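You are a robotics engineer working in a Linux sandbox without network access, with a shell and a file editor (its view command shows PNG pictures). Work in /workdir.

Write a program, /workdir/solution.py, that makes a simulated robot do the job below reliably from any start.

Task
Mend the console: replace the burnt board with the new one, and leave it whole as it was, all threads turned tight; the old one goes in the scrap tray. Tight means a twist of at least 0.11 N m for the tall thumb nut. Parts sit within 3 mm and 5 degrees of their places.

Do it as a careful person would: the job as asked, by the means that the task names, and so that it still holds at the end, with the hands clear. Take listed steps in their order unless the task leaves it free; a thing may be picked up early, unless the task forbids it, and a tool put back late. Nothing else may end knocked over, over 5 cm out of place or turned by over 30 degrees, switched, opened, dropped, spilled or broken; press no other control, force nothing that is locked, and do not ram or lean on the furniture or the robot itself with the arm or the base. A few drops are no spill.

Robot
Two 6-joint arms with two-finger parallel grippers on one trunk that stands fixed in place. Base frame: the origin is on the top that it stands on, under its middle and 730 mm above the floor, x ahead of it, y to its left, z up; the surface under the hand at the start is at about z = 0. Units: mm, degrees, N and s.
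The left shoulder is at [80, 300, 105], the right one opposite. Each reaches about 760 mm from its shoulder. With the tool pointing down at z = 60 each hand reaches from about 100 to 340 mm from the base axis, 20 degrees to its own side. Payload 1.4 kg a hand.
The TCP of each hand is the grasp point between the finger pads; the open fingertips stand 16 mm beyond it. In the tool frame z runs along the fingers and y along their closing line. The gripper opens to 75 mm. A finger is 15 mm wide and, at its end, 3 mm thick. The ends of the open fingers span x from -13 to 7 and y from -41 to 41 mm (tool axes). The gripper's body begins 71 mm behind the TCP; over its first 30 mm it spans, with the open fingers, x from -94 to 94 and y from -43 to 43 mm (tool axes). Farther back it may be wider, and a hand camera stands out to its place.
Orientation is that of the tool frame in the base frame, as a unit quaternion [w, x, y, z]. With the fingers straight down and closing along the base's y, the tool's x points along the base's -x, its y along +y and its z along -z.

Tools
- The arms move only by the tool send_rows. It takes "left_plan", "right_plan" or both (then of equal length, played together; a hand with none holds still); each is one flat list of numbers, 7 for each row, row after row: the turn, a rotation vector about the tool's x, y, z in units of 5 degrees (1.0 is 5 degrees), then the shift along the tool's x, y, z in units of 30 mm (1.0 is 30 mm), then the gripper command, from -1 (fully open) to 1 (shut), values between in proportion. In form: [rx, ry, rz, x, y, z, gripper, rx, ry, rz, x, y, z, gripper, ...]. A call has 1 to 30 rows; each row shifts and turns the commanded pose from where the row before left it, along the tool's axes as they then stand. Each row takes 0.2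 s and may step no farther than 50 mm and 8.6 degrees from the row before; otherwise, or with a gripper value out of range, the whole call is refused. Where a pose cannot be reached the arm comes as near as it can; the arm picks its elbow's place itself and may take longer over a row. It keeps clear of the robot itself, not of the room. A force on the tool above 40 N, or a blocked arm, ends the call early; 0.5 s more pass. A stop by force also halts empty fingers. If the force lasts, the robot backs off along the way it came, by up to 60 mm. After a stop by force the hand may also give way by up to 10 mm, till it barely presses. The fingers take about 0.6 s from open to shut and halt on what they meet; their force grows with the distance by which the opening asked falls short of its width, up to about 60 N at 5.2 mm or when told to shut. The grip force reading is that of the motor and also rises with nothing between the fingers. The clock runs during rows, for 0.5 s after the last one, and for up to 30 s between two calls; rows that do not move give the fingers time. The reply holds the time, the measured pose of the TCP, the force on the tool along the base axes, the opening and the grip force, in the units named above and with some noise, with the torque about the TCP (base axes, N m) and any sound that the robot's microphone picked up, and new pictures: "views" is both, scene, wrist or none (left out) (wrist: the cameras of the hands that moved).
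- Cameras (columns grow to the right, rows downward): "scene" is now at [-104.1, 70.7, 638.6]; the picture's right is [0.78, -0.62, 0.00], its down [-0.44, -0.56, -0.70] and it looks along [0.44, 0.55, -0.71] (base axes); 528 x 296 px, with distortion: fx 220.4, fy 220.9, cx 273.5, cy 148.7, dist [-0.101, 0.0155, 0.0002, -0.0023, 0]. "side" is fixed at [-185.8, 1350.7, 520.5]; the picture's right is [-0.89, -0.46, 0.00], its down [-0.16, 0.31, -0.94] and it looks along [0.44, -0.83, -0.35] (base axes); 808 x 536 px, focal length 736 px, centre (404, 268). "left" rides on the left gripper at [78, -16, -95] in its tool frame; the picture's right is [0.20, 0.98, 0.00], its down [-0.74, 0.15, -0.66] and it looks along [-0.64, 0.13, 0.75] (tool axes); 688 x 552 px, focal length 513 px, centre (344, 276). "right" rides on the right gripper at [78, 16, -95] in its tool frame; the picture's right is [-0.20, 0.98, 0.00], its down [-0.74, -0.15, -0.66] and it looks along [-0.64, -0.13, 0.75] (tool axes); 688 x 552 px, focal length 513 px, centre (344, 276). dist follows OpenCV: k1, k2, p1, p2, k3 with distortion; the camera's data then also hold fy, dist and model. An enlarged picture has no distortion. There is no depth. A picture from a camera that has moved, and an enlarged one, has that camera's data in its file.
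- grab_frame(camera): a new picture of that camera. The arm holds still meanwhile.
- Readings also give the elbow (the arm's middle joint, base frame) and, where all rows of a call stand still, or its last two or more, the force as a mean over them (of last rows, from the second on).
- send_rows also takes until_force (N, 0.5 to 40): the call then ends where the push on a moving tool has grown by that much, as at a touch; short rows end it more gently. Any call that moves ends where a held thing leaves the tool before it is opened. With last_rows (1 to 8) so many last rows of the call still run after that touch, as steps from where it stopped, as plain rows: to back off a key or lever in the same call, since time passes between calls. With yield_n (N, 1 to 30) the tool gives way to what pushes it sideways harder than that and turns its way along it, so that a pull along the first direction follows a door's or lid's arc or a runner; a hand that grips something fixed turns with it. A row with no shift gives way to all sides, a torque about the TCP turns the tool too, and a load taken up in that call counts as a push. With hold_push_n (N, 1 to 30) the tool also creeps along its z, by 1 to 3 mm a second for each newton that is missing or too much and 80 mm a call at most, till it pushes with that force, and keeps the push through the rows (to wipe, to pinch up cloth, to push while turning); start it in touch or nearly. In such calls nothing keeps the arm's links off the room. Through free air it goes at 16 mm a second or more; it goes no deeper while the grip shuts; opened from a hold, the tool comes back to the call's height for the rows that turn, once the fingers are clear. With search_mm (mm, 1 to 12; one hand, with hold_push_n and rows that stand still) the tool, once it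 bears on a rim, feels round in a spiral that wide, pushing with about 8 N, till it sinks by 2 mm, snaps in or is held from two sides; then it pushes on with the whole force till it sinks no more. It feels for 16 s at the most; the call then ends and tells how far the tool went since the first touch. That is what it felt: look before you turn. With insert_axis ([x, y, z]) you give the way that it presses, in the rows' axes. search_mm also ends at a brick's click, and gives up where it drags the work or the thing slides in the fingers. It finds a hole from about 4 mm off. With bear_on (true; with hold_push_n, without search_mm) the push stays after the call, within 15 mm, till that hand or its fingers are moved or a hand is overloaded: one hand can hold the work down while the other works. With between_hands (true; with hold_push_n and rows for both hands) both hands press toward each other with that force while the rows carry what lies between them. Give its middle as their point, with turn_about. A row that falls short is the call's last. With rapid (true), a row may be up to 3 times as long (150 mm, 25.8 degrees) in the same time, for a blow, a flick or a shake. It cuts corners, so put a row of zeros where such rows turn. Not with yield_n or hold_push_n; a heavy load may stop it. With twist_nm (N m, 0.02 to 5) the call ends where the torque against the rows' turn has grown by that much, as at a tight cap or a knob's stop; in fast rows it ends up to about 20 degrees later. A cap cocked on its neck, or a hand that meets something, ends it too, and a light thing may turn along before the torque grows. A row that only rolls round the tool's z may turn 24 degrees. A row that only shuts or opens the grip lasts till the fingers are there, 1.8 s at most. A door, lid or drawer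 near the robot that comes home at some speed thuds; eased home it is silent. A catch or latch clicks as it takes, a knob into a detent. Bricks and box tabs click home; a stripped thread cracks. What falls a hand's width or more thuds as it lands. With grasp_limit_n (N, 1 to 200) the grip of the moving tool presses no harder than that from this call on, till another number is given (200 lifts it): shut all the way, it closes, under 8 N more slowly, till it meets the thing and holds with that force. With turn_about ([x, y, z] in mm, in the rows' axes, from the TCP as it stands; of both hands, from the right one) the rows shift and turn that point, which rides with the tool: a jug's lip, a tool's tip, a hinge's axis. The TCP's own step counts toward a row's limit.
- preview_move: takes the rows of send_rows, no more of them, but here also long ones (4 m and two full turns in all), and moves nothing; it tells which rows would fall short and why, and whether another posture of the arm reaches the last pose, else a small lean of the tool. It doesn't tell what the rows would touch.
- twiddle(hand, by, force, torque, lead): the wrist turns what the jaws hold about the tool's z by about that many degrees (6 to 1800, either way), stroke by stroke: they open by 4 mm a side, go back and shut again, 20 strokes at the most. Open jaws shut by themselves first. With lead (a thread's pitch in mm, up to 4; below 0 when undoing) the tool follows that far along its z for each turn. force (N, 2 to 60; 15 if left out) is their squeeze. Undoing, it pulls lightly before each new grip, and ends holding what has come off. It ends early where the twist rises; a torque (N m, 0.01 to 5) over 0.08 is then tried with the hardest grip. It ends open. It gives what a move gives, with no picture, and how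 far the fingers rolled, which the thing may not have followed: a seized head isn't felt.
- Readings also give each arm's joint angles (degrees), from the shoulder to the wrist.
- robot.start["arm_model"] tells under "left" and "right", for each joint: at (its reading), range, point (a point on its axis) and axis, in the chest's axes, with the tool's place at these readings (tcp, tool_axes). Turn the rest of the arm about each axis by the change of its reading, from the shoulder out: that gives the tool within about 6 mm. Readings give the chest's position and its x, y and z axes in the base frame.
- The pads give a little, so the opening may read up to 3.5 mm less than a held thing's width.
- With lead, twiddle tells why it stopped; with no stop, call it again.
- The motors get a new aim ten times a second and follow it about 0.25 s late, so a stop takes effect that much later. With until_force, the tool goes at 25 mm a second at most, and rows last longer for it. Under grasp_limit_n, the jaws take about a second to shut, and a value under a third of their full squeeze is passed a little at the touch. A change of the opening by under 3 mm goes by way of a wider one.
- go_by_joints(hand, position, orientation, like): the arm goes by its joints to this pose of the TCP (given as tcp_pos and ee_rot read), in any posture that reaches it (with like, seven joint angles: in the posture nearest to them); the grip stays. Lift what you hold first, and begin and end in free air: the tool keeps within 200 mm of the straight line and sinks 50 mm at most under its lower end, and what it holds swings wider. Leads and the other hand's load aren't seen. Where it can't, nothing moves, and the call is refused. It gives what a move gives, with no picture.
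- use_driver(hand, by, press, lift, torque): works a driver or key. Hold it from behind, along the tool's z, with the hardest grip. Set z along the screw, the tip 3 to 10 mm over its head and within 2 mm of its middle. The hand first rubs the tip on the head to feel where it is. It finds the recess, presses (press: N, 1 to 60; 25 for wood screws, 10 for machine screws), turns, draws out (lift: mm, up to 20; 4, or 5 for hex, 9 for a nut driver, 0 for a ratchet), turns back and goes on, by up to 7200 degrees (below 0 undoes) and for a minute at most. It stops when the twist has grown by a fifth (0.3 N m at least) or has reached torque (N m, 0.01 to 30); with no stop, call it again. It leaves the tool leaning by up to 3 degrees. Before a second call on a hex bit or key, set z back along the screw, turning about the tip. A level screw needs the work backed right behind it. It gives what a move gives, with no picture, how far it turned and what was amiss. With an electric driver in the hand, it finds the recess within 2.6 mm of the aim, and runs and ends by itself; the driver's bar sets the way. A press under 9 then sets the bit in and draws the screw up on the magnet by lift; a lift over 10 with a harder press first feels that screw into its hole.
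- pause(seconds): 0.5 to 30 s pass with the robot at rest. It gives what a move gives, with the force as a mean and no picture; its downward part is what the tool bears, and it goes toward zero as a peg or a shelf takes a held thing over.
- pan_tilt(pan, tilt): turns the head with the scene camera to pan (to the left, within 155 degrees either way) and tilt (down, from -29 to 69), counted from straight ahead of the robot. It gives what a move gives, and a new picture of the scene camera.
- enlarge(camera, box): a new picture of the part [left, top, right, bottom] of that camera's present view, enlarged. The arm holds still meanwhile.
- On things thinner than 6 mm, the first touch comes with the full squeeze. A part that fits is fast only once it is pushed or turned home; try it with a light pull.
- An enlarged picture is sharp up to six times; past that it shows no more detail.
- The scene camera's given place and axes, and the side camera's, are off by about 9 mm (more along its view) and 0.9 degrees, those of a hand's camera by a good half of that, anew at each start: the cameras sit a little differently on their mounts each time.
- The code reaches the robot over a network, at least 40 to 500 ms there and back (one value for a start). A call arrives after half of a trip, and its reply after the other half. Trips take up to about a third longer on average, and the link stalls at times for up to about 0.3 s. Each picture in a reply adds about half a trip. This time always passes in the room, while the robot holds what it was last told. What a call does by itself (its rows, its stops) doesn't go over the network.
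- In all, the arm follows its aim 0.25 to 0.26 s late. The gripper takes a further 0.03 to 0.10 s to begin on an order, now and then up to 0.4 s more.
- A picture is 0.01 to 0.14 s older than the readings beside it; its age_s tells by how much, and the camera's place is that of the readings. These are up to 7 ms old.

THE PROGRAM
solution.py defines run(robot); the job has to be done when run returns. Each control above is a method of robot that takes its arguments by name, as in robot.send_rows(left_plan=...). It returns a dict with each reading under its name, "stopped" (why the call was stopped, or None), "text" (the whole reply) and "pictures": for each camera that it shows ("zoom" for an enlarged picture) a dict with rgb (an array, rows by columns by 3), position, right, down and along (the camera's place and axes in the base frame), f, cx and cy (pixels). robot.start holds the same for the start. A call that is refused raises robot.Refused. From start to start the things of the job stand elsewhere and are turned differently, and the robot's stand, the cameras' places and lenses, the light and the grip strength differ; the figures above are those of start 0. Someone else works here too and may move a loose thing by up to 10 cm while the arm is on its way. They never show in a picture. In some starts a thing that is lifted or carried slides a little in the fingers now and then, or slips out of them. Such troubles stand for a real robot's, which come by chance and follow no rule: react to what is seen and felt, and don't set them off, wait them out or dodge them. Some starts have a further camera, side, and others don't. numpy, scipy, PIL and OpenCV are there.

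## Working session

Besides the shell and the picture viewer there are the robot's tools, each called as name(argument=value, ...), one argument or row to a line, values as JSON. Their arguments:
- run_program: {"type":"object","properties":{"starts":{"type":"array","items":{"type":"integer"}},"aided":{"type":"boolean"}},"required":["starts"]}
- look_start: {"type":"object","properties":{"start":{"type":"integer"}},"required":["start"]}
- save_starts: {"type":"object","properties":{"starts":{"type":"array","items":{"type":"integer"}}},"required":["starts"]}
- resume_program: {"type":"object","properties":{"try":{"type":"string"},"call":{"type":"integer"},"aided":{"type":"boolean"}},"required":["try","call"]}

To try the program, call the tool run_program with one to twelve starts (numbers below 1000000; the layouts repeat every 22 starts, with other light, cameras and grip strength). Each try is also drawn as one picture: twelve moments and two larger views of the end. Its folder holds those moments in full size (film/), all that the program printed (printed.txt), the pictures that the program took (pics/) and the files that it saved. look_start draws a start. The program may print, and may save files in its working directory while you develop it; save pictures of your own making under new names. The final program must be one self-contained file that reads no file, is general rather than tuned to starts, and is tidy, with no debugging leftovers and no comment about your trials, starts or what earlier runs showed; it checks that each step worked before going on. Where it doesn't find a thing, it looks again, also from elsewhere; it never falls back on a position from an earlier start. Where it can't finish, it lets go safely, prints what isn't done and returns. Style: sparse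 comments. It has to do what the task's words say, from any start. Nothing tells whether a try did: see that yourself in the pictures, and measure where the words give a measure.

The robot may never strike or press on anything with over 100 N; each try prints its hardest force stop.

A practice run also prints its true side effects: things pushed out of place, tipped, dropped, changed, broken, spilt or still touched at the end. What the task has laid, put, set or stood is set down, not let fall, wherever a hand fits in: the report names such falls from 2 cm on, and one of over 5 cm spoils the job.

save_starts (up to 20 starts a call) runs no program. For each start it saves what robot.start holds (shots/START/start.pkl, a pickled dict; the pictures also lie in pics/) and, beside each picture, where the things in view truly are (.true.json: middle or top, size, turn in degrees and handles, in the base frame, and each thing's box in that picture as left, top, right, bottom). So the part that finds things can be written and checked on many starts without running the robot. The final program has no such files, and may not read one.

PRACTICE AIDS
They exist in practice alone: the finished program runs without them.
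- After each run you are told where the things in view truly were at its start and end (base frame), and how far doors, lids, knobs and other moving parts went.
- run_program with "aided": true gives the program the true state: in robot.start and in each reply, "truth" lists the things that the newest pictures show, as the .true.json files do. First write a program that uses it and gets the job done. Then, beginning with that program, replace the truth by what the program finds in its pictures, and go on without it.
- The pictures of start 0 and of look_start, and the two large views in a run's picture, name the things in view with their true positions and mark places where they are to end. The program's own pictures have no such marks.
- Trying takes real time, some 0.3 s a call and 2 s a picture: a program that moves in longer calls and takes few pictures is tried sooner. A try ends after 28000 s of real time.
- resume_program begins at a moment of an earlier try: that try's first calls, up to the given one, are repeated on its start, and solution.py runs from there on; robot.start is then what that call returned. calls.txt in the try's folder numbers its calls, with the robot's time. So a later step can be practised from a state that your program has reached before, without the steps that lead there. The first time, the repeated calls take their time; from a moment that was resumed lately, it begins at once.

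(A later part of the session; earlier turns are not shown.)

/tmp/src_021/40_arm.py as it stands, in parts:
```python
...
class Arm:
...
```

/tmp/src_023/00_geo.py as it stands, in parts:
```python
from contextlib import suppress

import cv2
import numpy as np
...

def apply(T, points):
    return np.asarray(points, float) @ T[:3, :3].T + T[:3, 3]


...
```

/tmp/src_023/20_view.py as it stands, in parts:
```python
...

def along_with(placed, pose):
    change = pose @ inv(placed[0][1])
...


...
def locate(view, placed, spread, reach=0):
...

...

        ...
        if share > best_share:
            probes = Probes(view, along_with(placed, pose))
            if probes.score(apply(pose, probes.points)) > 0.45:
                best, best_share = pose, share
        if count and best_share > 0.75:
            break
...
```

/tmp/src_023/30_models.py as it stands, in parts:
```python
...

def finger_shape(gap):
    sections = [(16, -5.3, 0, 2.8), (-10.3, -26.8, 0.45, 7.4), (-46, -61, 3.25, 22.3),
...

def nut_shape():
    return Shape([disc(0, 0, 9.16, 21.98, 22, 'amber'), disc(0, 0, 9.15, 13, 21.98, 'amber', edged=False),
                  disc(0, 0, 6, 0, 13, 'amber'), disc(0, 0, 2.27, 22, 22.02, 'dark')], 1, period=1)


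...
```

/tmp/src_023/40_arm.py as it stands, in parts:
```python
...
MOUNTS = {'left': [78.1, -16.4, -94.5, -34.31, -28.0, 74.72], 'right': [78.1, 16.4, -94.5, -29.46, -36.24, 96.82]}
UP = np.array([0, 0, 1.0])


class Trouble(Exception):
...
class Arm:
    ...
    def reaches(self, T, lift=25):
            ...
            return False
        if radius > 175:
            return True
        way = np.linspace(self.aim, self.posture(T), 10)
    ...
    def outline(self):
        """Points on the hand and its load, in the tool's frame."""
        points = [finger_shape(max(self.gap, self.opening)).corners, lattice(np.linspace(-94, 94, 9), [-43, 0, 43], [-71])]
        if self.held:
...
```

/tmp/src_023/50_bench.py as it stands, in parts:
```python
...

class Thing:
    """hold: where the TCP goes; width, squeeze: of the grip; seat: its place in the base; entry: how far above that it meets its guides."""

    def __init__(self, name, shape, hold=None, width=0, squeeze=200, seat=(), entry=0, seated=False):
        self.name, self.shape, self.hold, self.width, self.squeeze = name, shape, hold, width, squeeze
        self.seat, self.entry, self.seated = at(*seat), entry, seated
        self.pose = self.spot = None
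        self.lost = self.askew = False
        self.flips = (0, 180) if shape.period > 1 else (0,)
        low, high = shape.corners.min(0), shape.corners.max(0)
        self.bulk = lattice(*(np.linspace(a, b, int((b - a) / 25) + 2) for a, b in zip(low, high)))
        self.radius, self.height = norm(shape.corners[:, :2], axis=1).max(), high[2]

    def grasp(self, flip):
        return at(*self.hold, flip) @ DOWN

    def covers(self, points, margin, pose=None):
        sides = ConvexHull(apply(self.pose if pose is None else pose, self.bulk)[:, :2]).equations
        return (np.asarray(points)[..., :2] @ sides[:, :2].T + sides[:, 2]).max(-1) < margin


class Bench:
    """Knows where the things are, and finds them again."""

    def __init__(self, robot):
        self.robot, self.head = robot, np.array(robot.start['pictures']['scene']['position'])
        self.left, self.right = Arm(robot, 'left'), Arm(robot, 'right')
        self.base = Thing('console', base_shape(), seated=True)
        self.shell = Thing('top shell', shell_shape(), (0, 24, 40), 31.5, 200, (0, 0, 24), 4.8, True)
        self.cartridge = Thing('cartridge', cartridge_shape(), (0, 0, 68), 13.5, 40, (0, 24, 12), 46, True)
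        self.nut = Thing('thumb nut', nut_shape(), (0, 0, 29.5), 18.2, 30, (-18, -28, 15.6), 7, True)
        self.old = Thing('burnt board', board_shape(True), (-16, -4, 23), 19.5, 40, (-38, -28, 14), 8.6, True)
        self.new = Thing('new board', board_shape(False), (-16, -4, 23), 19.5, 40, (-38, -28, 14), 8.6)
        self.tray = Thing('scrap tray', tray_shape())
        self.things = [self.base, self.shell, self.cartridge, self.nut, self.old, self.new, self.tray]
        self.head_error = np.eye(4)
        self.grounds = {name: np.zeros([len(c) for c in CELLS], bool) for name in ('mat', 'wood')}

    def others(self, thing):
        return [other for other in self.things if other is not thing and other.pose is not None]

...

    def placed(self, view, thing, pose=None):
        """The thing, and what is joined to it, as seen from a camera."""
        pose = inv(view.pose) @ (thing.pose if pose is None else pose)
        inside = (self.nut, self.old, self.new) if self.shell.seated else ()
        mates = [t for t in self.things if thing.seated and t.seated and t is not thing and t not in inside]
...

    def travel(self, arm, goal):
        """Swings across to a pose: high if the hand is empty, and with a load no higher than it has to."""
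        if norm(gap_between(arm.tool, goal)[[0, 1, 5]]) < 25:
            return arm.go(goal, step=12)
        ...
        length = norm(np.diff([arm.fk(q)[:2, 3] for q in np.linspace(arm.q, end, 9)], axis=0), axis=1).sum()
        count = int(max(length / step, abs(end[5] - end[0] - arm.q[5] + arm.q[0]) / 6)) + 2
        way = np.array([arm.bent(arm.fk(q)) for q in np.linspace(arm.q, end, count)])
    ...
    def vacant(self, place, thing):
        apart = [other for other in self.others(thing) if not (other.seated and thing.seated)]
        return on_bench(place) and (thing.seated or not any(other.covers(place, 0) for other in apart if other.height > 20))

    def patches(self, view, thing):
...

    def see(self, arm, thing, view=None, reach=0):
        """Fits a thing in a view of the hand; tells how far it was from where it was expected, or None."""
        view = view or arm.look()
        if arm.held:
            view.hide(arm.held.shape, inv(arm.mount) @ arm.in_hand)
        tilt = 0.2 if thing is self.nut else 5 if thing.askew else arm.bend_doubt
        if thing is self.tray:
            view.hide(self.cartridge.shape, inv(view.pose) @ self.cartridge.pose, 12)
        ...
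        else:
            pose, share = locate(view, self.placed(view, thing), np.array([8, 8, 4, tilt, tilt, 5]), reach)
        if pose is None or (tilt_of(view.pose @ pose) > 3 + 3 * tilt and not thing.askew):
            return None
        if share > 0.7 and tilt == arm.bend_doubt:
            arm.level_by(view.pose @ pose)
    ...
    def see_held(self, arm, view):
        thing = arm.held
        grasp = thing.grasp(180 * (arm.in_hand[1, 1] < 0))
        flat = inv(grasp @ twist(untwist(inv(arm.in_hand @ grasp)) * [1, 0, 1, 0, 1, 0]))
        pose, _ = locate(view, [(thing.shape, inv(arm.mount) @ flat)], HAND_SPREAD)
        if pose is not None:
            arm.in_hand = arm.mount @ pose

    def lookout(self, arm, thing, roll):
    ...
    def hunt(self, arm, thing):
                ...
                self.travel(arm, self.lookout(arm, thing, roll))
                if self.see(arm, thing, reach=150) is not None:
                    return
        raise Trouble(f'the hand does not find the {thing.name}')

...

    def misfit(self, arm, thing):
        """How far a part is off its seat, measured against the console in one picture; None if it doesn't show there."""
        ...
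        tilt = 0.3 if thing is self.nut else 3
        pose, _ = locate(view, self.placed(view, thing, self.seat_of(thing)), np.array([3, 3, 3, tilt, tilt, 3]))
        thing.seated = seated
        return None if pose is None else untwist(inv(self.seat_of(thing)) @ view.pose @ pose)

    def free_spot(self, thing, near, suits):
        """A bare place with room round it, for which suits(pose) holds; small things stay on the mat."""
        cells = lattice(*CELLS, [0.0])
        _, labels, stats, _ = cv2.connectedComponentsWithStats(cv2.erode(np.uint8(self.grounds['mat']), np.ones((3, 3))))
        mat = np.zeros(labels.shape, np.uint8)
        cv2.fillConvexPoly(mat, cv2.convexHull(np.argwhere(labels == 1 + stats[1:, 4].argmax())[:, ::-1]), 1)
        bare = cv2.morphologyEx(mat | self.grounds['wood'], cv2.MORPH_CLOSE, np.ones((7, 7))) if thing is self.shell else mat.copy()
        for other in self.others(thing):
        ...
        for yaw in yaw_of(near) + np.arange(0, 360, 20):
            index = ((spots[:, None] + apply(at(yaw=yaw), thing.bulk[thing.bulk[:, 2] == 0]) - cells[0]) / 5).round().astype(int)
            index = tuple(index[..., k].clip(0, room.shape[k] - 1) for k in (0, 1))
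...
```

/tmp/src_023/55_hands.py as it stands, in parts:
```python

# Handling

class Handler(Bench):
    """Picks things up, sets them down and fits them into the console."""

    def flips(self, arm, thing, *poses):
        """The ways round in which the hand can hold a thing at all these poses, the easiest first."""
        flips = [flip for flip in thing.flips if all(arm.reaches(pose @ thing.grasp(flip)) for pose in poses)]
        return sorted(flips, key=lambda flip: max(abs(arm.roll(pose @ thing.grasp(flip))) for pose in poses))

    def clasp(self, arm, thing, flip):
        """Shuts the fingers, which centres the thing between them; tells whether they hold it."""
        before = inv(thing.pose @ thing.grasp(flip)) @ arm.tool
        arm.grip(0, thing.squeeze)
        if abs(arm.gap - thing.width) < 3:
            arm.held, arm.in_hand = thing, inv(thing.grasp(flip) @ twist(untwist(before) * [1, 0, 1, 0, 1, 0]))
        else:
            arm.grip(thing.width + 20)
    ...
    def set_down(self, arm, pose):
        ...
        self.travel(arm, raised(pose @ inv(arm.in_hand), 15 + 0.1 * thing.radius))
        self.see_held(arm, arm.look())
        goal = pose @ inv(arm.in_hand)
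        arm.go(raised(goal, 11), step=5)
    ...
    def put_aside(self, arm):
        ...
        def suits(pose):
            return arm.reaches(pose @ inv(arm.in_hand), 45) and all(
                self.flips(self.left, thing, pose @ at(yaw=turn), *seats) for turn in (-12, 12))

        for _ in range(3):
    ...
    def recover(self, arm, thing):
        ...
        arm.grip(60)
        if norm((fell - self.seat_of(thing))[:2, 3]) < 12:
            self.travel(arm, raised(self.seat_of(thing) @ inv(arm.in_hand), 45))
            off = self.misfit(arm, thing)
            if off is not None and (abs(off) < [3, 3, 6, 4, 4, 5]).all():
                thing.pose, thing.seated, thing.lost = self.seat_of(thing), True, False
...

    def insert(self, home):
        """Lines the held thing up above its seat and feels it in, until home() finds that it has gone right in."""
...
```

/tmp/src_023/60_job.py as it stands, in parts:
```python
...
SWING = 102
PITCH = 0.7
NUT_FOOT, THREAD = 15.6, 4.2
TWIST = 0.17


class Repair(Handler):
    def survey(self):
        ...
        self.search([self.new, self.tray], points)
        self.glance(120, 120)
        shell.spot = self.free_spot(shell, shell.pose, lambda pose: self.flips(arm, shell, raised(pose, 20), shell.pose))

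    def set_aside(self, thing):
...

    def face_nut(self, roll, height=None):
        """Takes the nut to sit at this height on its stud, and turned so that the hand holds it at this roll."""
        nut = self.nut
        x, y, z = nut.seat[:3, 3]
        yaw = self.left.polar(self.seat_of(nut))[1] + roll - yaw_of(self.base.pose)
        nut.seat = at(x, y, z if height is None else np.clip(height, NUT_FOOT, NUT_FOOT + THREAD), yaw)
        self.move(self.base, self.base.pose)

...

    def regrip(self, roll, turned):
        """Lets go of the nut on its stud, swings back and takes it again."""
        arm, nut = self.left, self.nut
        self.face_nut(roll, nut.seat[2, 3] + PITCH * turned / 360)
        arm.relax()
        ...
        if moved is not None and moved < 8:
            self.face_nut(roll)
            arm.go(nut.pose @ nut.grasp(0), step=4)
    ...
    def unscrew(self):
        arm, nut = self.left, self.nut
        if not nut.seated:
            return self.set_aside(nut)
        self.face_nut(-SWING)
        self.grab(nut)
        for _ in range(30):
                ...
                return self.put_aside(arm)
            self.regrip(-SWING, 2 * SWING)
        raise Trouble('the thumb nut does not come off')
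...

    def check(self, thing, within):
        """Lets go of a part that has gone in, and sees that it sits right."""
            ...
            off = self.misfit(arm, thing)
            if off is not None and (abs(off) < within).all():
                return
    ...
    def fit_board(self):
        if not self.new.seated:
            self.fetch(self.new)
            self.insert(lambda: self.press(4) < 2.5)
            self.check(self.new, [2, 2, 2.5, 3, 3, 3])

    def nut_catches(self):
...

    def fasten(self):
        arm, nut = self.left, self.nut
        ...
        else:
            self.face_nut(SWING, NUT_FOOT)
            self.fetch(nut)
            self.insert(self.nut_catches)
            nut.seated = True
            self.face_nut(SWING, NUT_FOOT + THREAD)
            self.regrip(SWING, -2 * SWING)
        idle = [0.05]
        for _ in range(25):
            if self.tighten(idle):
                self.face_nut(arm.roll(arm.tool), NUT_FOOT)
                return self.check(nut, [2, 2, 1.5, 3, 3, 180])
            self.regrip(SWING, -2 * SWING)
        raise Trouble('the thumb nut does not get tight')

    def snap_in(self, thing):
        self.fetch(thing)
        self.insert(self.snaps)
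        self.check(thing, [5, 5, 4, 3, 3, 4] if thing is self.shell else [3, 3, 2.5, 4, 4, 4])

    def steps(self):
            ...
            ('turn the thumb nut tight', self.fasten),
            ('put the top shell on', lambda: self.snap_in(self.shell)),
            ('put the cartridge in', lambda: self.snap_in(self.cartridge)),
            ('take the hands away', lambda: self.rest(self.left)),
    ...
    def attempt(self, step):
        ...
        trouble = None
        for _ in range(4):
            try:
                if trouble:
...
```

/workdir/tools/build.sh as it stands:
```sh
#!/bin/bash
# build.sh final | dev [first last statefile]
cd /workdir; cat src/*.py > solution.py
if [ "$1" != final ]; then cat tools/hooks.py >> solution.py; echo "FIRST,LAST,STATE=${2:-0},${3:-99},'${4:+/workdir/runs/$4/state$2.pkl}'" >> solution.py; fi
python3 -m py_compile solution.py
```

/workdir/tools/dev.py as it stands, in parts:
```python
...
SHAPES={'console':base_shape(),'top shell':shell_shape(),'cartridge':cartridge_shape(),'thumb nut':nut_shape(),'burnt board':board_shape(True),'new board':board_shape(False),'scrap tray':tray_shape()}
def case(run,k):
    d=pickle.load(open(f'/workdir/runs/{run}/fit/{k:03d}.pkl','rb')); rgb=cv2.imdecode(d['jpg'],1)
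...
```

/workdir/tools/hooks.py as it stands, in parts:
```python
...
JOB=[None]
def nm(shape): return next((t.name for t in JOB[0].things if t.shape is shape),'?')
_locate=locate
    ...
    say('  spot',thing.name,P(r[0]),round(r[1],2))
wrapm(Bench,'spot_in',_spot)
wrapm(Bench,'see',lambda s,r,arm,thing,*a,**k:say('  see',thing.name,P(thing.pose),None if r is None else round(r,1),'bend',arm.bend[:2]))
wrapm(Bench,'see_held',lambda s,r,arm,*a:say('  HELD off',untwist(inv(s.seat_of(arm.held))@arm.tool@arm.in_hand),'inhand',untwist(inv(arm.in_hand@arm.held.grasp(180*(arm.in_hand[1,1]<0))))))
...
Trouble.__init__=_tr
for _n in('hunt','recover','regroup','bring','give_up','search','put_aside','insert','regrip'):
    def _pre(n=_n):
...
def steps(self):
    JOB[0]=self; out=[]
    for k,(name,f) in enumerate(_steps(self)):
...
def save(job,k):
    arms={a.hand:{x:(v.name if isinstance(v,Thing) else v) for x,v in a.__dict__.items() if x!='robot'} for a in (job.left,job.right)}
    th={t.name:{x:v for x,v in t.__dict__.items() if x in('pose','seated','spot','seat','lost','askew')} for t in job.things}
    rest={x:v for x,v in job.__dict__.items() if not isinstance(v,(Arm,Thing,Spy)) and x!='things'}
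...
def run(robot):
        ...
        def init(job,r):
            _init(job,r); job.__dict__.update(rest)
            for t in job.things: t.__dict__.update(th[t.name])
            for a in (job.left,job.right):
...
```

```bash
cd /workdir && python3 - <<'E'
def sub(p,*pairs):
    s=open(p).read()
    for a,b in pairs:
        assert s.count(a)==1,(p,a,s.count(a)); s=s.replace(a,b)
    open(p,'w').write(s)
sub('src/00_geo.py',
("from contextlib import suppress\n","from contextlib import suppress\nfrom functools import lru_cache\n"),
("def apply(T, points):","def tipped(angle):\n    return twist(np.array([0, 0, 0, 0, angle, 0], float))\n\n\ndef apply(T, points):"))
sub('src/30_models.py',
("def finger_shape(gap):","@lru_cache(64)\ndef finger_shape(gap):"),
("""def nut_shape():
    return Shape([disc(0, 0, 9.16, 21.98, 22, 'amber'), disc(0, 0, 9.15, 13, 21.98, 'amber', edged=False),
                  disc(0, 0, 6, 0, 13, 'amber'), disc(0, 0, 2.27, 22, 22.02, 'dark')], 1, period=1)
""",'''def nut_lie(angle):
    """The nut's own frame when it is tipped over by this angle, with its head above the origin."""
    turned = tipped(angle) @ at(z=-17.5)
    rims = np.r_[circle(0, 0, 6, 0), circle(0, 0, 9.15, 13), circle(0, 0, 9.15, 22)]
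    return at(z=-apply(turned, rims)[:, 2].min()) @ turned


def nut_shape(angle=0):
    parts = [(9.16, 21.98, 22, 'amber'), (9.15, 13, 21.98, 'amber', angle > 0), (6, 0, 13, 'amber'),
             (2.27, 22, 22.02, 'dark'), (2.27, 0, -0.02, 'dark')]
    solids = [Solid(*(apply(nut_lie(angle), circle(0, 0, r, z)) for z in (low, high)), *looks) for r, low, high, *looks in parts]
    return Shape(solids, 1, period=360 if angle % 180 else 1)
'''))
sub('src/40_arm.py',
("UP = np.array([0, 0, 1.0])\n","UP = np.array([0, 0, 1.0])\nGRIPPER_BODY = lattice(np.linspace(-94, 94, 9), [-43, 0, 43], [-71])\n"),
("        if radius > 175:\n","        if radius > 175 + 4 * tilt_of(T @ DOWN):\n"),
("finger_shape(max(self.gap, self.opening)).corners, lattice(np.linspace(-94, 94, 9), [-43, 0, 43], [-71])]","finger_shape(max(self.gap, self.opening)).corners, GRIPPER_BODY]"))
s=open('src/50_bench.py').read()
a=s.index('class Thing:'); b=s.index('class Bench:')
s=s[:a]+'''class Thing:
    """hold: where the pads go; width, squeeze: of the grip; seat: its place in the base; entry: how far above that it meets its guides."""
    angles = (0,)

    def __init__(self, name, shape, hold=None, width=0, squeeze=200, seat=(), entry=0, seated=False):
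        self.name, self.squeeze, self.seat, self.entry, self.seated = name, squeeze, at(*seat), entry, seated
        self.pose = self.spot = None
        self.lost = self.askew = False
        self.angle = self.lean = 0
        self.form(shape, hold, width)

    def form(self, shape, hold, width):
        self.shape, self.hold, self.width, self.round = shape, hold, width, shape.period == 1
        low, high = shape.corners.min(0), shape.corners.max(0)
        self.bulk = lattice(*(np.linspace(a, b, int((b - a) / 25) + 2) for a, b in zip(low, high)))
        self.radius, self.height = norm(shape.corners[:, :2], axis=1).max(), high[2]

    def lay(self, angle):
        self.angle = angle

    @property
    def flips(self):
        return (0, 180) if not self.round else (0,) if self.seated else range(0, 360, 30)

    def grasp(self, flip):
        lean, turn = tipped(self.lean), at(yaw=flip)
        return at(*self.hold) @ (turn @ lean if self.round else lean @ turn) @ at(z=10) @ DOWN

    def covers(self, points, margin, pose=None):
        return beyond(sides_of(apply(self.pose if pose is None else pose, self.bulk)), points) < margin


class Nut(Thing):
    """The thumb nut, which may also come to rest on its side or on its head."""
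    angles = (0, 77, 180)

    def lay(self, angle):
        self.angle, self.lean = angle, self.lean * (angle > 0)
        height, width = (3.5, 12) if angle > 90 else (17.5 if angle else 15.3, 18.2)
        self.form(nut_shape(angle), apply(nut_lie(angle), [0, 0, height]), width)


'''+s[b:]
open('src/50_bench.py','w').write(s)
sub('src/50_bench.py',
("class Thing:",'''def sides_of(points):
    return ConvexHull(points[:, :2]).equations


def beyond(sides, points):
    """How far points are outside a convex outline, seen from above."""
    return (np.asarray(points)[..., :2] @ sides[:, :2].T + sides[:, 2]).max(-1)


class Thing:'''),
("(0, 24, 40), 31.5","(0, 24, 28.5), 31.5"),("(0, 0, 68), 13.5","(0, 0, 57), 13.5"),
("Thing('thumb nut', nut_shape(), (0, 0, 29.5), 18.2, 30, (-18, -28, 15.6), 7, True)","Nut('thumb nut', nut_shape(), (0, 0, 15.3), 18.2, 30, (-18, -28, 19.8), 2.8, True)"),
("board_shape(True), (-16, -4, 23)","board_shape(True), (-16, -4, 10.5)"),
("board_shape(False), (-16, -4, 23)","board_shape(False), (-16, -4, 10.5)"),
("        self.head_error = np.eye(4)\n","        self.head_error, self.mat = np.eye(4), None\n"),
("    def travel(self, arm, goal):",'''    def clearance(self, T, thing):
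        """How far the open hand at this pose is from all things but the one it is to hold."""
        fingers = finger_shape(thing.width + 20)
        points = apply(T, np.r_[fingers.points[::4], fingers.corners, GRIPPER_BODY])
        return min((apply(inv(other.pose), points) @ solid.planes[:, :3].T + solid.planes[:, 3]).max(1).min()
                   for other in self.others(thing) for solid in other.shape.solids)

    def fits(self, arm, thing, T, lift=25):
        """Whether the hand can get to a pose; where it leans, it needs free mat beside it."""
        if tilt_of(T @ DOWN) > 25 and (beyond(self.mat, apply(T, GRIPPER_BODY)).max() > 30 or self.clearance(T, thing) < 10):
            return False
        return arm.reaches(T, lift)

    def travel(self, arm, goal):'''),
("if norm(gap_between(arm.tool, goal)[[0, 1, 5]]) < 25:","if norm(gap_between(arm.tool, goal)[[0, 1, 3, 4, 5]]) < 25:"),
("count = int(max(length / step, abs(end[5] - end[0] - arm.q[5] + arm.q[0]) / 6)) + 2",
 "swing = end - arm.q\n        count = int(max(length / step, abs(swing[5] - swing[0]) / 6, norm(gap_between(arm.tool, goal)[3:]) / 8)) + 2"),
("""        apart = [other for other in self.others(thing) if not (other.seated and thing.seated)]
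        return on_bench(place) and (thing.seated or not any(other.covers(place, 0) for other in apart if other.height > 20))
""","""        alike = (self.old, self.new, self.nut) if thing.lost else [other for other in self.things if other.height > 20]
        return on_bench(place) and (thing.seated or not any(other.covers(place, 0) for other in self.others(thing) if other in alike))
"""),
("""    def see(self, arm, thing, view=None, reach=0):
        \"\"\"Fits a thing in a view of the hand; tells how far it was from where it was expected, or None.\"\"\"
        view = view or arm.look()
        if arm.held:
            view.hide(arm.held.shape, inv(arm.mount) @ arm.in_hand)
""","""    def see(self, arm, thing, view=None, reach=0):
        \"\"\"Fits a thing in a view of the hand; tells how far it was from where it was expected, or None.\"\"\"
        view = view or arm.look()
        if arm.held:
            self.see_held(arm, view)
            view.hide(arm.held.shape, inv(arm.mount) @ arm.in_hand)
"""),
("""        thing = arm.held
        grasp = thing.grasp(180 * (arm.in_hand[1, 1] < 0))
        flat = inv(grasp @ twist(untwist(inv(arm.in_hand @ grasp)) * [1, 0, 1, 0, 1, 0]))
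        pose, _ = locate(view, [(thing.shape, inv(arm.mount) @ flat)], HAND_SPREAD)
        if pose is not None:
            arm.in_hand = arm.mount @ pose
""",'''        """Sees how the held thing sits between the fingers, where it may have slid."""
        thing, best = arm.held, 0
        grasp = thing.grasp(180 * (arm.in_hand[1, 1] < 0))
        flat = inv(grasp @ twist(untwist(inv(arm.in_hand @ grasp)) * [1, 0, 1, 0, 1, 0]))
        for slide in (0, 6, 12, 18, -6):
            pose, share = locate(view, [(thing.shape, inv(arm.mount) @ at(z=slide) @ flat)], HAND_SPREAD)
            if pose is not None and share > best:
                arm.in_hand, best = arm.mount @ pose, share + 0.08 * (slide == 0)
            if best > 0.75:
                break

    def scan(self, arm, thing):
        """Looks over the whole view for a loose thing, however it lies and whatever it lies on; tells whether it is there."""
        view, found = arm.look(), []
        for angle, z in lattice(thing.angles, [MAT_TOP, MAT_TOP + 30]):
            thing.lay(angle)
            guess = self.placed(view, thing, at(*thing.pose[:2, 3], z, yaw_of(thing.pose)))
            pose, share = locate(view, guess, np.array([8, 8, 8, arm.bend_doubt, arm.bend_doubt, 5]), 150)
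            if pose is not None:
                found.append((share, angle, view.pose @ pose))
        _, angle, pose = max(found, key=lambda fit: fit[0], default=(0, 0, thing.pose))
        thing.lay(angle)
        thing.pose = level(pose)
        return bool(found) and self.see(arm, thing, view) is not None
'''),
("""                if self.see(arm, thing, reach=150) is not None:
                    return
""","""                loose = not thing.seated and thing is not self.tray
                if self.scan(arm, thing) if loose else self.see(arm, thing, reach=150) is not None:
                    return
"""),
("""    def free_spot(self, thing, near, suits):
        \"\"\"A bare place with room round it, for which suits(pose) holds; small things stay on the mat.\"\"\"
        cells = lattice(*CELLS, [0.0])
        _, labels, stats, _ = cv2.connectedComponentsWithStats(cv2.erode(np.uint8(self.grounds['mat']), np.ones((3, 3))))
        mat = np.zeros(labels.shape, np.uint8)
        cv2.fillConvexPoly(mat, cv2.convexHull(np.argwhere(labels == 1 + stats[1:, 4].argmax())[:, ::-1]), 1)
""","""    def outline_mat(self):
        _, labels, stats, _ = cv2.connectedComponentsWithStats(cv2.erode(np.uint8(self.grounds['mat']), np.ones((3, 3))))
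        if stats[1:, 4].max(initial=0) < 1000:
            raise Trouble('the mat is nowhere to be seen')
        self.mat = sides_of(lattice(*CELLS)[labels.ravel() == 1 + stats[1:, 4].argmax()])

    def free_spot(self, thing, near, suits):
        \"\"\"A bare place with room round it, for which suits(pose) holds; small things stay on the mat.\"\"\"
        cells = lattice(*CELLS, [0.0])
        mat = np.uint8(beyond(self.mat, cells) < 1).reshape(self.grounds['mat'].shape)
"""),
("thing.bulk[thing.bulk[:, 2] == 0]","thing.bulk[thing.bulk[:, 2] < 1]"),
)
sub('src/55_hands.py',
("""        \"\"\"The ways round in which the hand can hold a thing at all these poses, the easiest first.\"\"\"
        flips = [flip for flip in thing.flips if all(arm.reaches(pose @ thing.grasp(flip)) for pose in poses)]
        return sorted(flips, key=lambda flip: max(abs(arm.roll(pose @ thing.grasp(flip))) for pose in poses))
""","""        \"\"\"The ways round in which the hand can hold a thing at all these poses, the easiest first.\"\"\"
        def effort(flip):
            grasps = [pose @ thing.grasp(flip) for pose in poses]
            cramped = 0 if thing.seated else max(5 - self.clearance(grasps[0], thing), 0)
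            return max(abs(arm.roll(grasp)) for grasp in grasps) + 50 * cramped

        return sorted((flip for flip in thing.flips if all(self.fits(arm, thing, pose @ thing.grasp(flip)) for pose in poses)), key=effort)
"""),
("""            arm.held, arm.in_hand = thing, inv(thing.grasp(flip) @ twist(untwist(before) * [1, 0, 1, 0, 1, 0]))
""","""            arm.held, arm.in_hand = thing, inv(thing.grasp(0 if thing.round else flip) @ twist(untwist(before) * [1, 0, 1, 0, 1, 0]))
"""),
("""        self.see_held(arm, arm.look())
        goal = pose""","""        self.see_held(arm, arm.look())
        goal = pose"""),
("""            return arm.reaches(pose @ inv(arm.in_hand), 45) and all(
                self.flips(self.left, thing, pose @ at(yaw=turn), *seats) for turn in (-12, 12))
""","""            farther = at(yaw=self.left.polar(pose)[1])[:3, 0] * (35 if arm is self.right else 0)
            return self.fits(arm, thing, pose @ inv(arm.in_hand), 45) and all(
                self.flips(self.left, thing, at(*farther) @ pose @ at(yaw=turn), *seats) for turn in (-12, 12))
"""),
("""        if norm((fell - self.seat_of(thing))[:2, 3]) < 12:""","""        if norm((fell - self.seat_of(thing))[:2, 3]) < 12 and not thing.angle:"""),
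)
s=open('src/55_hands.py').read()
a=s.index('    def insert(self, home):')
s=s[:a]+'''    def stand_up(self, nut):
        """Rights the nut if it has toppled: the hand takes it leaning one way, and sets it down leaning the other."""
        arm = self.left
        for _ in range(6):
            if not nut.angle:
                return
            nut.lean = LEAN
            if not self.flips(arm, nut, nut.pose):
                nut.lean = 0
            self.grab(nut)
            self.lift(arm)
            if nut.lean:
                angle = nut.angle - 2 * LEAN
                arm.in_hand = arm.in_hand @ nut_lie(nut.angle) @ inv(nut_lie(angle))
                nut.lay(angle)
            nut.lean = LEAN * (nut.angle > 45)
            self.put_aside(arm)
            self.hunt(arm, nut)
        raise Trouble(f'the {nut.name} does not stay upright')

    def above_seat(self, height, x=0.0, y=0.0):
        return self.seat_of(self.left.held) @ at(x, y, height) @ inv(self.left.in_hand)

    def feel_in(self, home):
        """Lines the held thing up above its seat and feels it in; home() takes it the rest of the way and tells whether it went."""
        arm, thing = self.left, self.left.held
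        entry = thing.entry

        def off():
            return untwist(inv(self.seat_of(thing)) @ arm.tool @ arm.in_hand)

        for height in (14, 8, 4, 3, 3, 3, 3):
            arm.go(self.above_seat(entry + height), step=4 if height < 10 else 10)
            if thing is self.shell:
                self.see_held(arm, arm.look())
            else:
                self.see(arm, self.landmark(self.base))
            if height < 5 and norm(off()[:2]) < 0.7 + 0.006 * thing.radius and abs(off()[5]) < 1:
                break
        arm.go(self.above_seat(entry - 4), step=2, learn=0, rest=2)
        for quarter in range(10):
            if off()[2] < entry - 1.5:
                break
            ways, radius = np.radians(90 * quarter + np.array([30, 60, 90])), 1.2 + 0.3 * quarter
            arm.go(*[self.above_seat(entry - 4, radius * np.cos(way), radius * np.sin(way)) for way in ways], step=2, learn=0)
        if (off()[2] < entry - 1.5 or thing in (self.shell, self.nut)) and home():
            return True
        arm.go(raised(arm.tool, entry + 5 - off()[2]), step=4, learn=0)
        return False

    def insert(self, home):
        thing = self.left.held
        for _ in range(6):
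            self.find(self.left, self.landmark(self.base), lambda: self.above_seat(thing.entry + 20))
            if self.feel_in(home):
                return
        raise Trouble(f'the {thing.name} does not go into its place')
'''
s=s.replace("# Handling\n\n","# Handling\n\nLEAN = 35\n\n\n")
open('src/55_hands.py','w').write(s)
sub('src/60_job.py',
("PITCH = 0.7\nNUT_FOOT, THREAD = 15.6, 4.2\nTWIST = 0.17\n","THREAD = 4.2\nTWIST = 0.17\nSHELL_SHIFTS = [(0, 0), (2.5, 0), (-2.5, 0), (0, 2.5), (0, -2.5), (3, 3), (-3, -3), (3, -3), (-3, 3)]\n"),
("        self.glance(120, 120)\n","        self.glance(120, 120)\n        self.outline_mat()\n"),
('''    def face_nut(self, roll, height=None):
        """Takes the nut to sit at this height on its stud, and turned so that the hand holds it at this roll."""
        nut = self.nut
        x, y, z = nut.seat[:3, 3]
        yaw = self.left.polar(self.seat_of(nut))[1] + roll - yaw_of(self.base.pose)
        nut.seat = at(x, y, z if height is None else np.clip(height, NUT_FOOT, NUT_FOOT + THREAD), yaw)
        self.move''','''    def face_nut(self, roll):
        """Takes the nut's seat, which is at the top of the thread, to be turned so that the hand holds it at this roll."""
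        nut = self.nut
        nut.seat = at(*nut.seat[:3, 3], self.left.polar(self.seat_of(nut))[1] + roll - yaw_of(self.base.pose))
        self.move'''),
("def regrip(self, roll, turned):","def regrip(self, roll):"),
("self.face_nut(roll, nut.seat[2, 3] + PITCH * turned / 360)","self.face_nut(roll)"),
("self.regrip(-SWING, 2 * SWING)","self.regrip(-SWING)"),
("""        if not nut.seated:
            return self.set_aside(nut)
""","""        if not nut.seated:
            nut.lean = 0
            return self.set_aside(nut)
"""),
("    def check(self, thing, within):","    def check(self, thing, within, sunk=0.0):"),
("if off is not None and (abs(off) < within).all():","if off is not None and (abs(off) < within).all():"),
("off = self.misfit(arm, thing)\n            if off","off = self.misfit(arm, thing, sunk)\n            if off"),
("""            self.face_nut(SWING, NUT_FOOT)
            self.fetch(nut)
            self.insert(self.nut_catches)
            nut.seated = True
            self.face_nut(SWING, NUT_FOOT + THREAD)
            self.regrip(SWING, -2 * SWING)
""","""            self.stand_up(nut)
            self.set_up_nut()
"""),
("    def fasten(self):","""    def start_nut(self):
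        nut = self.nut
        self.stand_up(nut)
        self.grab(nut)
        self.lift(self.left)
        if nut.angle:
            raise Trouble('the thumb nut has toppled')
        self.face_nut(SWING)
        self.insert(self.nut_catches)
        nut.seated = True
        self.regrip(SWING)

    def fasten(self):"""),
("""            self.stand_up(nut)
            self.set_up_nut()
""","""            self.start_nut()
"""),
("""                self.face_nut(arm.roll(arm.tool), NUT_FOOT)
                return self.check(nut, [2, 2, 1.5, 3, 3, 180])
            self.regrip(SWING, -2 * SWING)
""","""                return self.check(nut, [3, 3, 2.2, 3, 3, 180], THREAD)
            self.regrip(SWING)
"""),
("""    def snap_in(self, thing):
        self.fetch(thing)
        self.insert(self.snaps)
        self.check(thing, [5, 5, 4, 3, 3, 4] if thing is self.shell else [3, 3, 2.5, 4, 4, 4])
""",'''    def close_shell(self):
        """The shell hides the base, so the empty hand first measures the base from the very pose that it will come back to."""
        arm, shell, base = self.left, self.shell, self.base
        if shell.seated:
            return self.reseat(shell)
        flips = self.flips(arm, shell, shell.pose, self.seat_of(shell)) or self.flips(arm, shell, self.seat_of(shell)) or [0]
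        arm.opening = 75
        self.find(arm, base, lambda: raised(self.seat_of(shell) @ shell.grasp(flips[0]), 15))
        arm.go(raised(self.seat_of(shell) @ shell.grasp(flips[0]), 4), step=5)
        self.see(arm, base)
        known, bend = base.pose, arm.bend
        self.fetch(shell)
        self.find(arm, base, lambda: self.above_seat(64, y=-90))
        if norm(gap_between(known, base.pose)[[0, 1, 5]]) > 11:
            raise Trouble('the console keeps being moved')
        arm.bend = bend
        self.move(base, known)
        self.travel(arm, self.above_seat(20))
        for shift in SHELL_SHIFTS:
            self.move(base, known @ at(*shift))
            if self.feel_in(self.snaps):
                return self.check(shell, [10, 10, 4, 3, 3, 4])
        raise Trouble('the top shell does not snap on')

    def insert_cartridge(self):
        self.fetch(self.cartridge)
        self.insert(self.snaps)
        self.check(self.cartridge, [3, 3, 2.5, 4, 4, 4])
'''),
("""        if shell.seated:
            return self.reseat(shell)
""","""        if shell.seated:
            self.set_aside(shell)
"""),
("lambda: self.snap_in(self.shell)","self.close_shell"),("lambda: self.snap_in(self.cartridge)","self.insert_cartridge"),
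("        for _ in range(4):\n            try:","        for _ in range(6):\n            try:"),
)
sub('src/50_bench.py',
("def misfit(self, arm, thing):","def misfit(self, arm, thing, sunk=0.0):"),
("""        pose, _ = locate(view, self.placed(view, thing, self.seat_of(thing)), np.array([3, 3, 3, tilt, tilt, 3]))
        thing.seated = seated
        return None if pose is None else untwist(inv(self.seat_of(thing)) @ view.pose @ pose)
""","""        seat = raised(self.seat_of(thing), -sunk)
        placed = [(thing.shape, inv(view.pose) @ seat), *self.placed(view, thing, self.seat_of(thing))[1:]]
        pose, _ = locate(view, placed, np.array([3, 3, 3, tilt, tilt, 3]))
        thing.seated = seated
        return None if pose is None else untwist(inv(seat) @ view.pose @ pose)
"""))
E
tools/build.sh final; python3 tools/lint.py; grep -n "beyond" src/*.py | cut -c1-140
```

```text
undefined set()
attrs {'thing.angles'}
unused ['run']
lines 1616 longest 141
src/20_view.py:158:    beyond = depth - norm(points[keep], axis=1)
src/20_view.py:159:    own = ((item == 0) & (owner == shape.owners[keep]) & (abs(beyond) < 3)).any(0) & (beyond > -3).all(0)
src/40_arm.py:258:    def touch(self, T, beyond=8, step=3):
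src/40_arm.py:261:        while height > -beyond:
src/50_bench.py:18:def beyond(sides, points):
src/50_bench.py:52:        return beyond(sides_of(apply(self.pose if pose is None else pose, self.bulk)), points) < margin
src/50_bench.py:122:        if tilt_of(T @ DOWN) > 25 and (beyond(self.mat, apply(T, GRIPPER_BODY)).max() > 30 or self.clearance(T, thing) <
src/50_bench.py:311:        mat = np.uint8(beyond(self.mat, cells) < 1).reshape(self.grounds['mat'].shape)
```

```bash
cd /workdir && cat > tools/sub.py <<'E'
def sub(p,*pairs):
    p='/workdir/'+p; s=open(p).read()
    for a,b in pairs:
        assert s.count(a)==1,(p,a,s.count(a)); s=s.replace(a,b)
    open(p,'w').write(s)
E
sed -i 's/\bbeyond(/outside(/g' src/50_bench.py
PYTHONPATH=tools python3 - <<'E'
from sub import sub
sub('src/20_view.py',
("""            probes = Probes(view, along_with(placed, pose))
            if probes.score(apply(pose, probes.points)) > 0.45:
                best, best_share = pose, share
""","""            if resemblance(view, along_with(placed, pose)) > 0.45:
                best, best_share = pose, share
"""),
("def along_with(placed, pose):","""def resemblance(view, placed):
    probes = Probes(view, placed)
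    return probes.score(apply(placed[0][1], probes.points))


def along_with(placed, pose):"""))
sub('src/50_bench.py',
("    def see(self, arm, thing, view=None, reach=0):",'''    def tilt_doubt(self, arm, thing):
        return 0.2 if thing is self.nut else 5 if thing.askew else arm.bend_doubt

    def fit(self, arm, thing, view, guess, reach):
        """A thing's pose in a camera, with the share of its edges that were met; one board doesn't pass for the other."""
        tilt, twin = self.tilt_doubt(arm, thing), {self.old: self.new, self.new: self.old}.get(thing)
        pose, share = locate(view, self.placed(view, thing, guess), np.array([8, 8, 4 + 4 * thing.askew, tilt, tilt, 5]), reach)
        if pose is None or (tilt_of(view.pose @ pose) > 3 + 3 * tilt and not thing.askew):
            return None, 0
        if twin and resemblance(view, [(twin.shape, pose)]) > resemblance(view, [(thing.shape, pose)]):
            return None, 0
        return pose, share

    def see(self, arm, thing, view=None, reach=0):'''),
("""        tilt = 0.2 if thing is self.nut else 5 if thing.askew else arm.bend_doubt
        if thing is self.tray:""","""        if thing is self.tray:"""),
("""            pose, share = locate(view, self.placed(view, thing), np.array([8, 8, 4, tilt, tilt, 5]), reach)
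        if pose is None or (tilt_of(view.pose @ pose) > 3 + 3 * tilt and not thing.askew):
            return None
        if share > 0.7 and tilt == arm.bend_doubt:""","""            pose, share = self.fit(arm, thing, view, thing.pose, reach)
        if pose is None:
            return None
        if share > 0.7 and thing is not self.nut and not thing.askew:"""),
("""            guess = self.placed(view, thing, at(*thing.pose[:2, 3], z, yaw_of(thing.pose)))
            pose, share = locate(view, guess, np.array([8, 8, 8, arm.bend_doubt, arm.bend_doubt, 5]), 150)
            if pose is not None:
                found.append((share, angle, view.pose @ pose))
        _, angle, pose = max(found, key=lambda fit: fit[0], default=(0, 0, thing.pose))
        thing.lay(angle)
        thing.pose = level(pose)
""","""            pose, share = self.fit(arm, thing, view, at(*thing.pose[:2, 3], z, yaw_of(thing.pose)), 150)
            if share > 0.6:
                found.append((share, angle, view.pose @ pose))
        _, angle, thing.pose = max(found, key=lambda fit: fit[0], default=(0, 0, thing.pose))
        thing.lay(angle)
"""),
("""    def placed(self, view, thing, pose=None):""","""    def placed(self, view, thing, pose):"""),
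("inv(view.pose) @ (thing.pose if pose is None else pose)\n        inside","inv(view.pose) @ pose\n        inside"),
)
sub('src/60_job.py',
("""        if not self.new.seated:
            self.fetch(self.new)
            self.insert(lambda: self.press(4) < 2.5)
            self.check(self.new, [2, 2, 2.5, 3, 3, 3])
""","""        self.fetch(self.new)
        self.insert(lambda: self.press(4) < 2.5)
        self.check(self.new, [2, 2, 2.5, 3, 3, 3])
"""),
("'the console keeps being moved'","'the console has been moved'"))
sub('tools/hooks.py',
("'lost','askew')","'lost','askew','angle','lean')"),
("            for t in job.things: t.__dict__.update(th[t.name])\n","            for t in job.things: t.__dict__.update(th[t.name]); t.lay(t.angle)\n"),
("        Repair.__init__=init\n","            exec(PATCH,dict(globals(),job=job,now=robot.start,L=job.left))\n        Repair.__init__=init\n"),
("'insert','regrip')","'insert','regrip','stand_up','feel_in')"),
("wrapm(Bench,'spot_in',_spot)","wrapm(Bench,'spot_in',_spot)\nwrapm(Bench,'scan',lambda s,r,arm,t:say('  SCAN',t.name,r,t.angle,P(t.pose)))"),
("def nm(shape): return next((t.name for t in JOB[0].things if t.shape is shape),'?')","def nm(shape): return next((t.name+(f'@{t.angle:.0f}' if t.angle else '') for t in JOB[0].things if t.shape is shape),'?')"),
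("JOB[0]=self; out=[]","JOB[0]=self; out=[('regroup',self.regroup)] if PATCH else []"),
)
sub('tools/dev.py',("def case(run,k):","SHAPES.update({f'thumb nut@{a}':nut_shape(a) for a in (7,77,110,180)})\ndef case(run,k):"))
open('tools/build.sh','w').write('''#!/bin/bash
# build.sh final | dev [first last runfolder [patchfile]]
cd /workdir; cat src/*.py > solution.py
if [ "$1" != final ]; then cat tools/hooks.py >> solution.py; echo "FIRST,LAST,STATE=${2:-0},${3:-99},'${4:+/workdir/runs/$4/state$2.pkl}'" >> solution.py
echo "PATCH='''+"'''"+'''$([ -n "$5" ] && cat $5)'''+"'''"+'''" >> solution.py; fi
python3 -m py_compile solution.py
''')
E
cat > /tmp/t1.py <<'E'
import sys,time; sys.path.insert(0,'/workdir/tools'); exec(open('/workdir/tools/dev.py').read())
ims=[]
for run,ks in (('023_start112',(21,22,23,24,25,26)),('023_start117',(40,41,42,43,44,45)),('023_start110',(41,)),('023_start120',(39,))):
  for k in ks:
    v,d=case(run,k); g=v.pose@d['placed'][0][1]; out=[]; t=time.time()
    for a in (0,77,180):
      for z in (6,36):
        S=nut_shape(a); p,s=locate(v,[(S,inv(v.pose)@at(*g[:2,3],z,yaw_of(g)))],np.array([8,8,8,.2,.2,5]),150)
        if p is not None: out.append((round(float(s),2),a,z,(v.pose@p)[:3,3].round(0).tolist(),round(float(resemblance(v,[(S,p)])),2),p,S))
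    out.sort(key=lambda o:-o[0]); print(run,k,f'{time.time()-t:.0f}s',[o[:5] for o in out[:4]])
    if out:
        im=overlay(v,out[0][6],out[0][5],s=3); c=(v.project(out[0][5][None,:3,3])[0]*3).astype(int); c=np.clip(c,150,v.size*3-150); ims.append(im[c[1]-150:c[1]+150,c[0]-150:c[0]+150])
grid(ims,6)
E
OMP_NUM_THREADS=1 python3 /tmp/t1.py
```

```text
023_start112 21 3s [(0.8, 180, 36, [388.0, 298.0, 18.0], 0.74), (0.78, 180, 6, [391.0, 298.0, 15.0], 0.73)]
023_start112 22 3s [(0.86, 180, 36, [393.0, 297.0, 15.0], 0.73), (0.83, 180, 6, [394.0, 298.0, 13.0], 0.73)]
023_start112 23 3s [(0.79, 180, 6, [392.0, 300.0, 11.0], 0.74), (0.76, 180, 36, [390.0, 303.0, 15.0], 0.74)]
023_start112 24 3s []
023_start112 25 2s []
023_start112 26 2s []
023_start117 40 3s []
023_start117 41 2s [(0.53, 77, 6, [292.0, 361.0, 7.0], 0.87)]
023_start117 42 2s []
023_start117 43 2s [(0.56, 77, 6, [290.0, 361.0, 6.0], 0.84)]
023_start117 44 2s [(0.55, 77, 6, [292.0, 363.0, 5.0], 0.88)]
023_start117 45 2s []
023_start110 41 2s [(0.83, 0, 6, [306.0, 228.0, 8.0], 0.82), (0.83, 0, 36, [305.0, 228.0, 10.0], 0.81)]
023_start120 39 2s [(0.92, 0, 6, [332.0, 416.0, 8.0], 0.75)]
```

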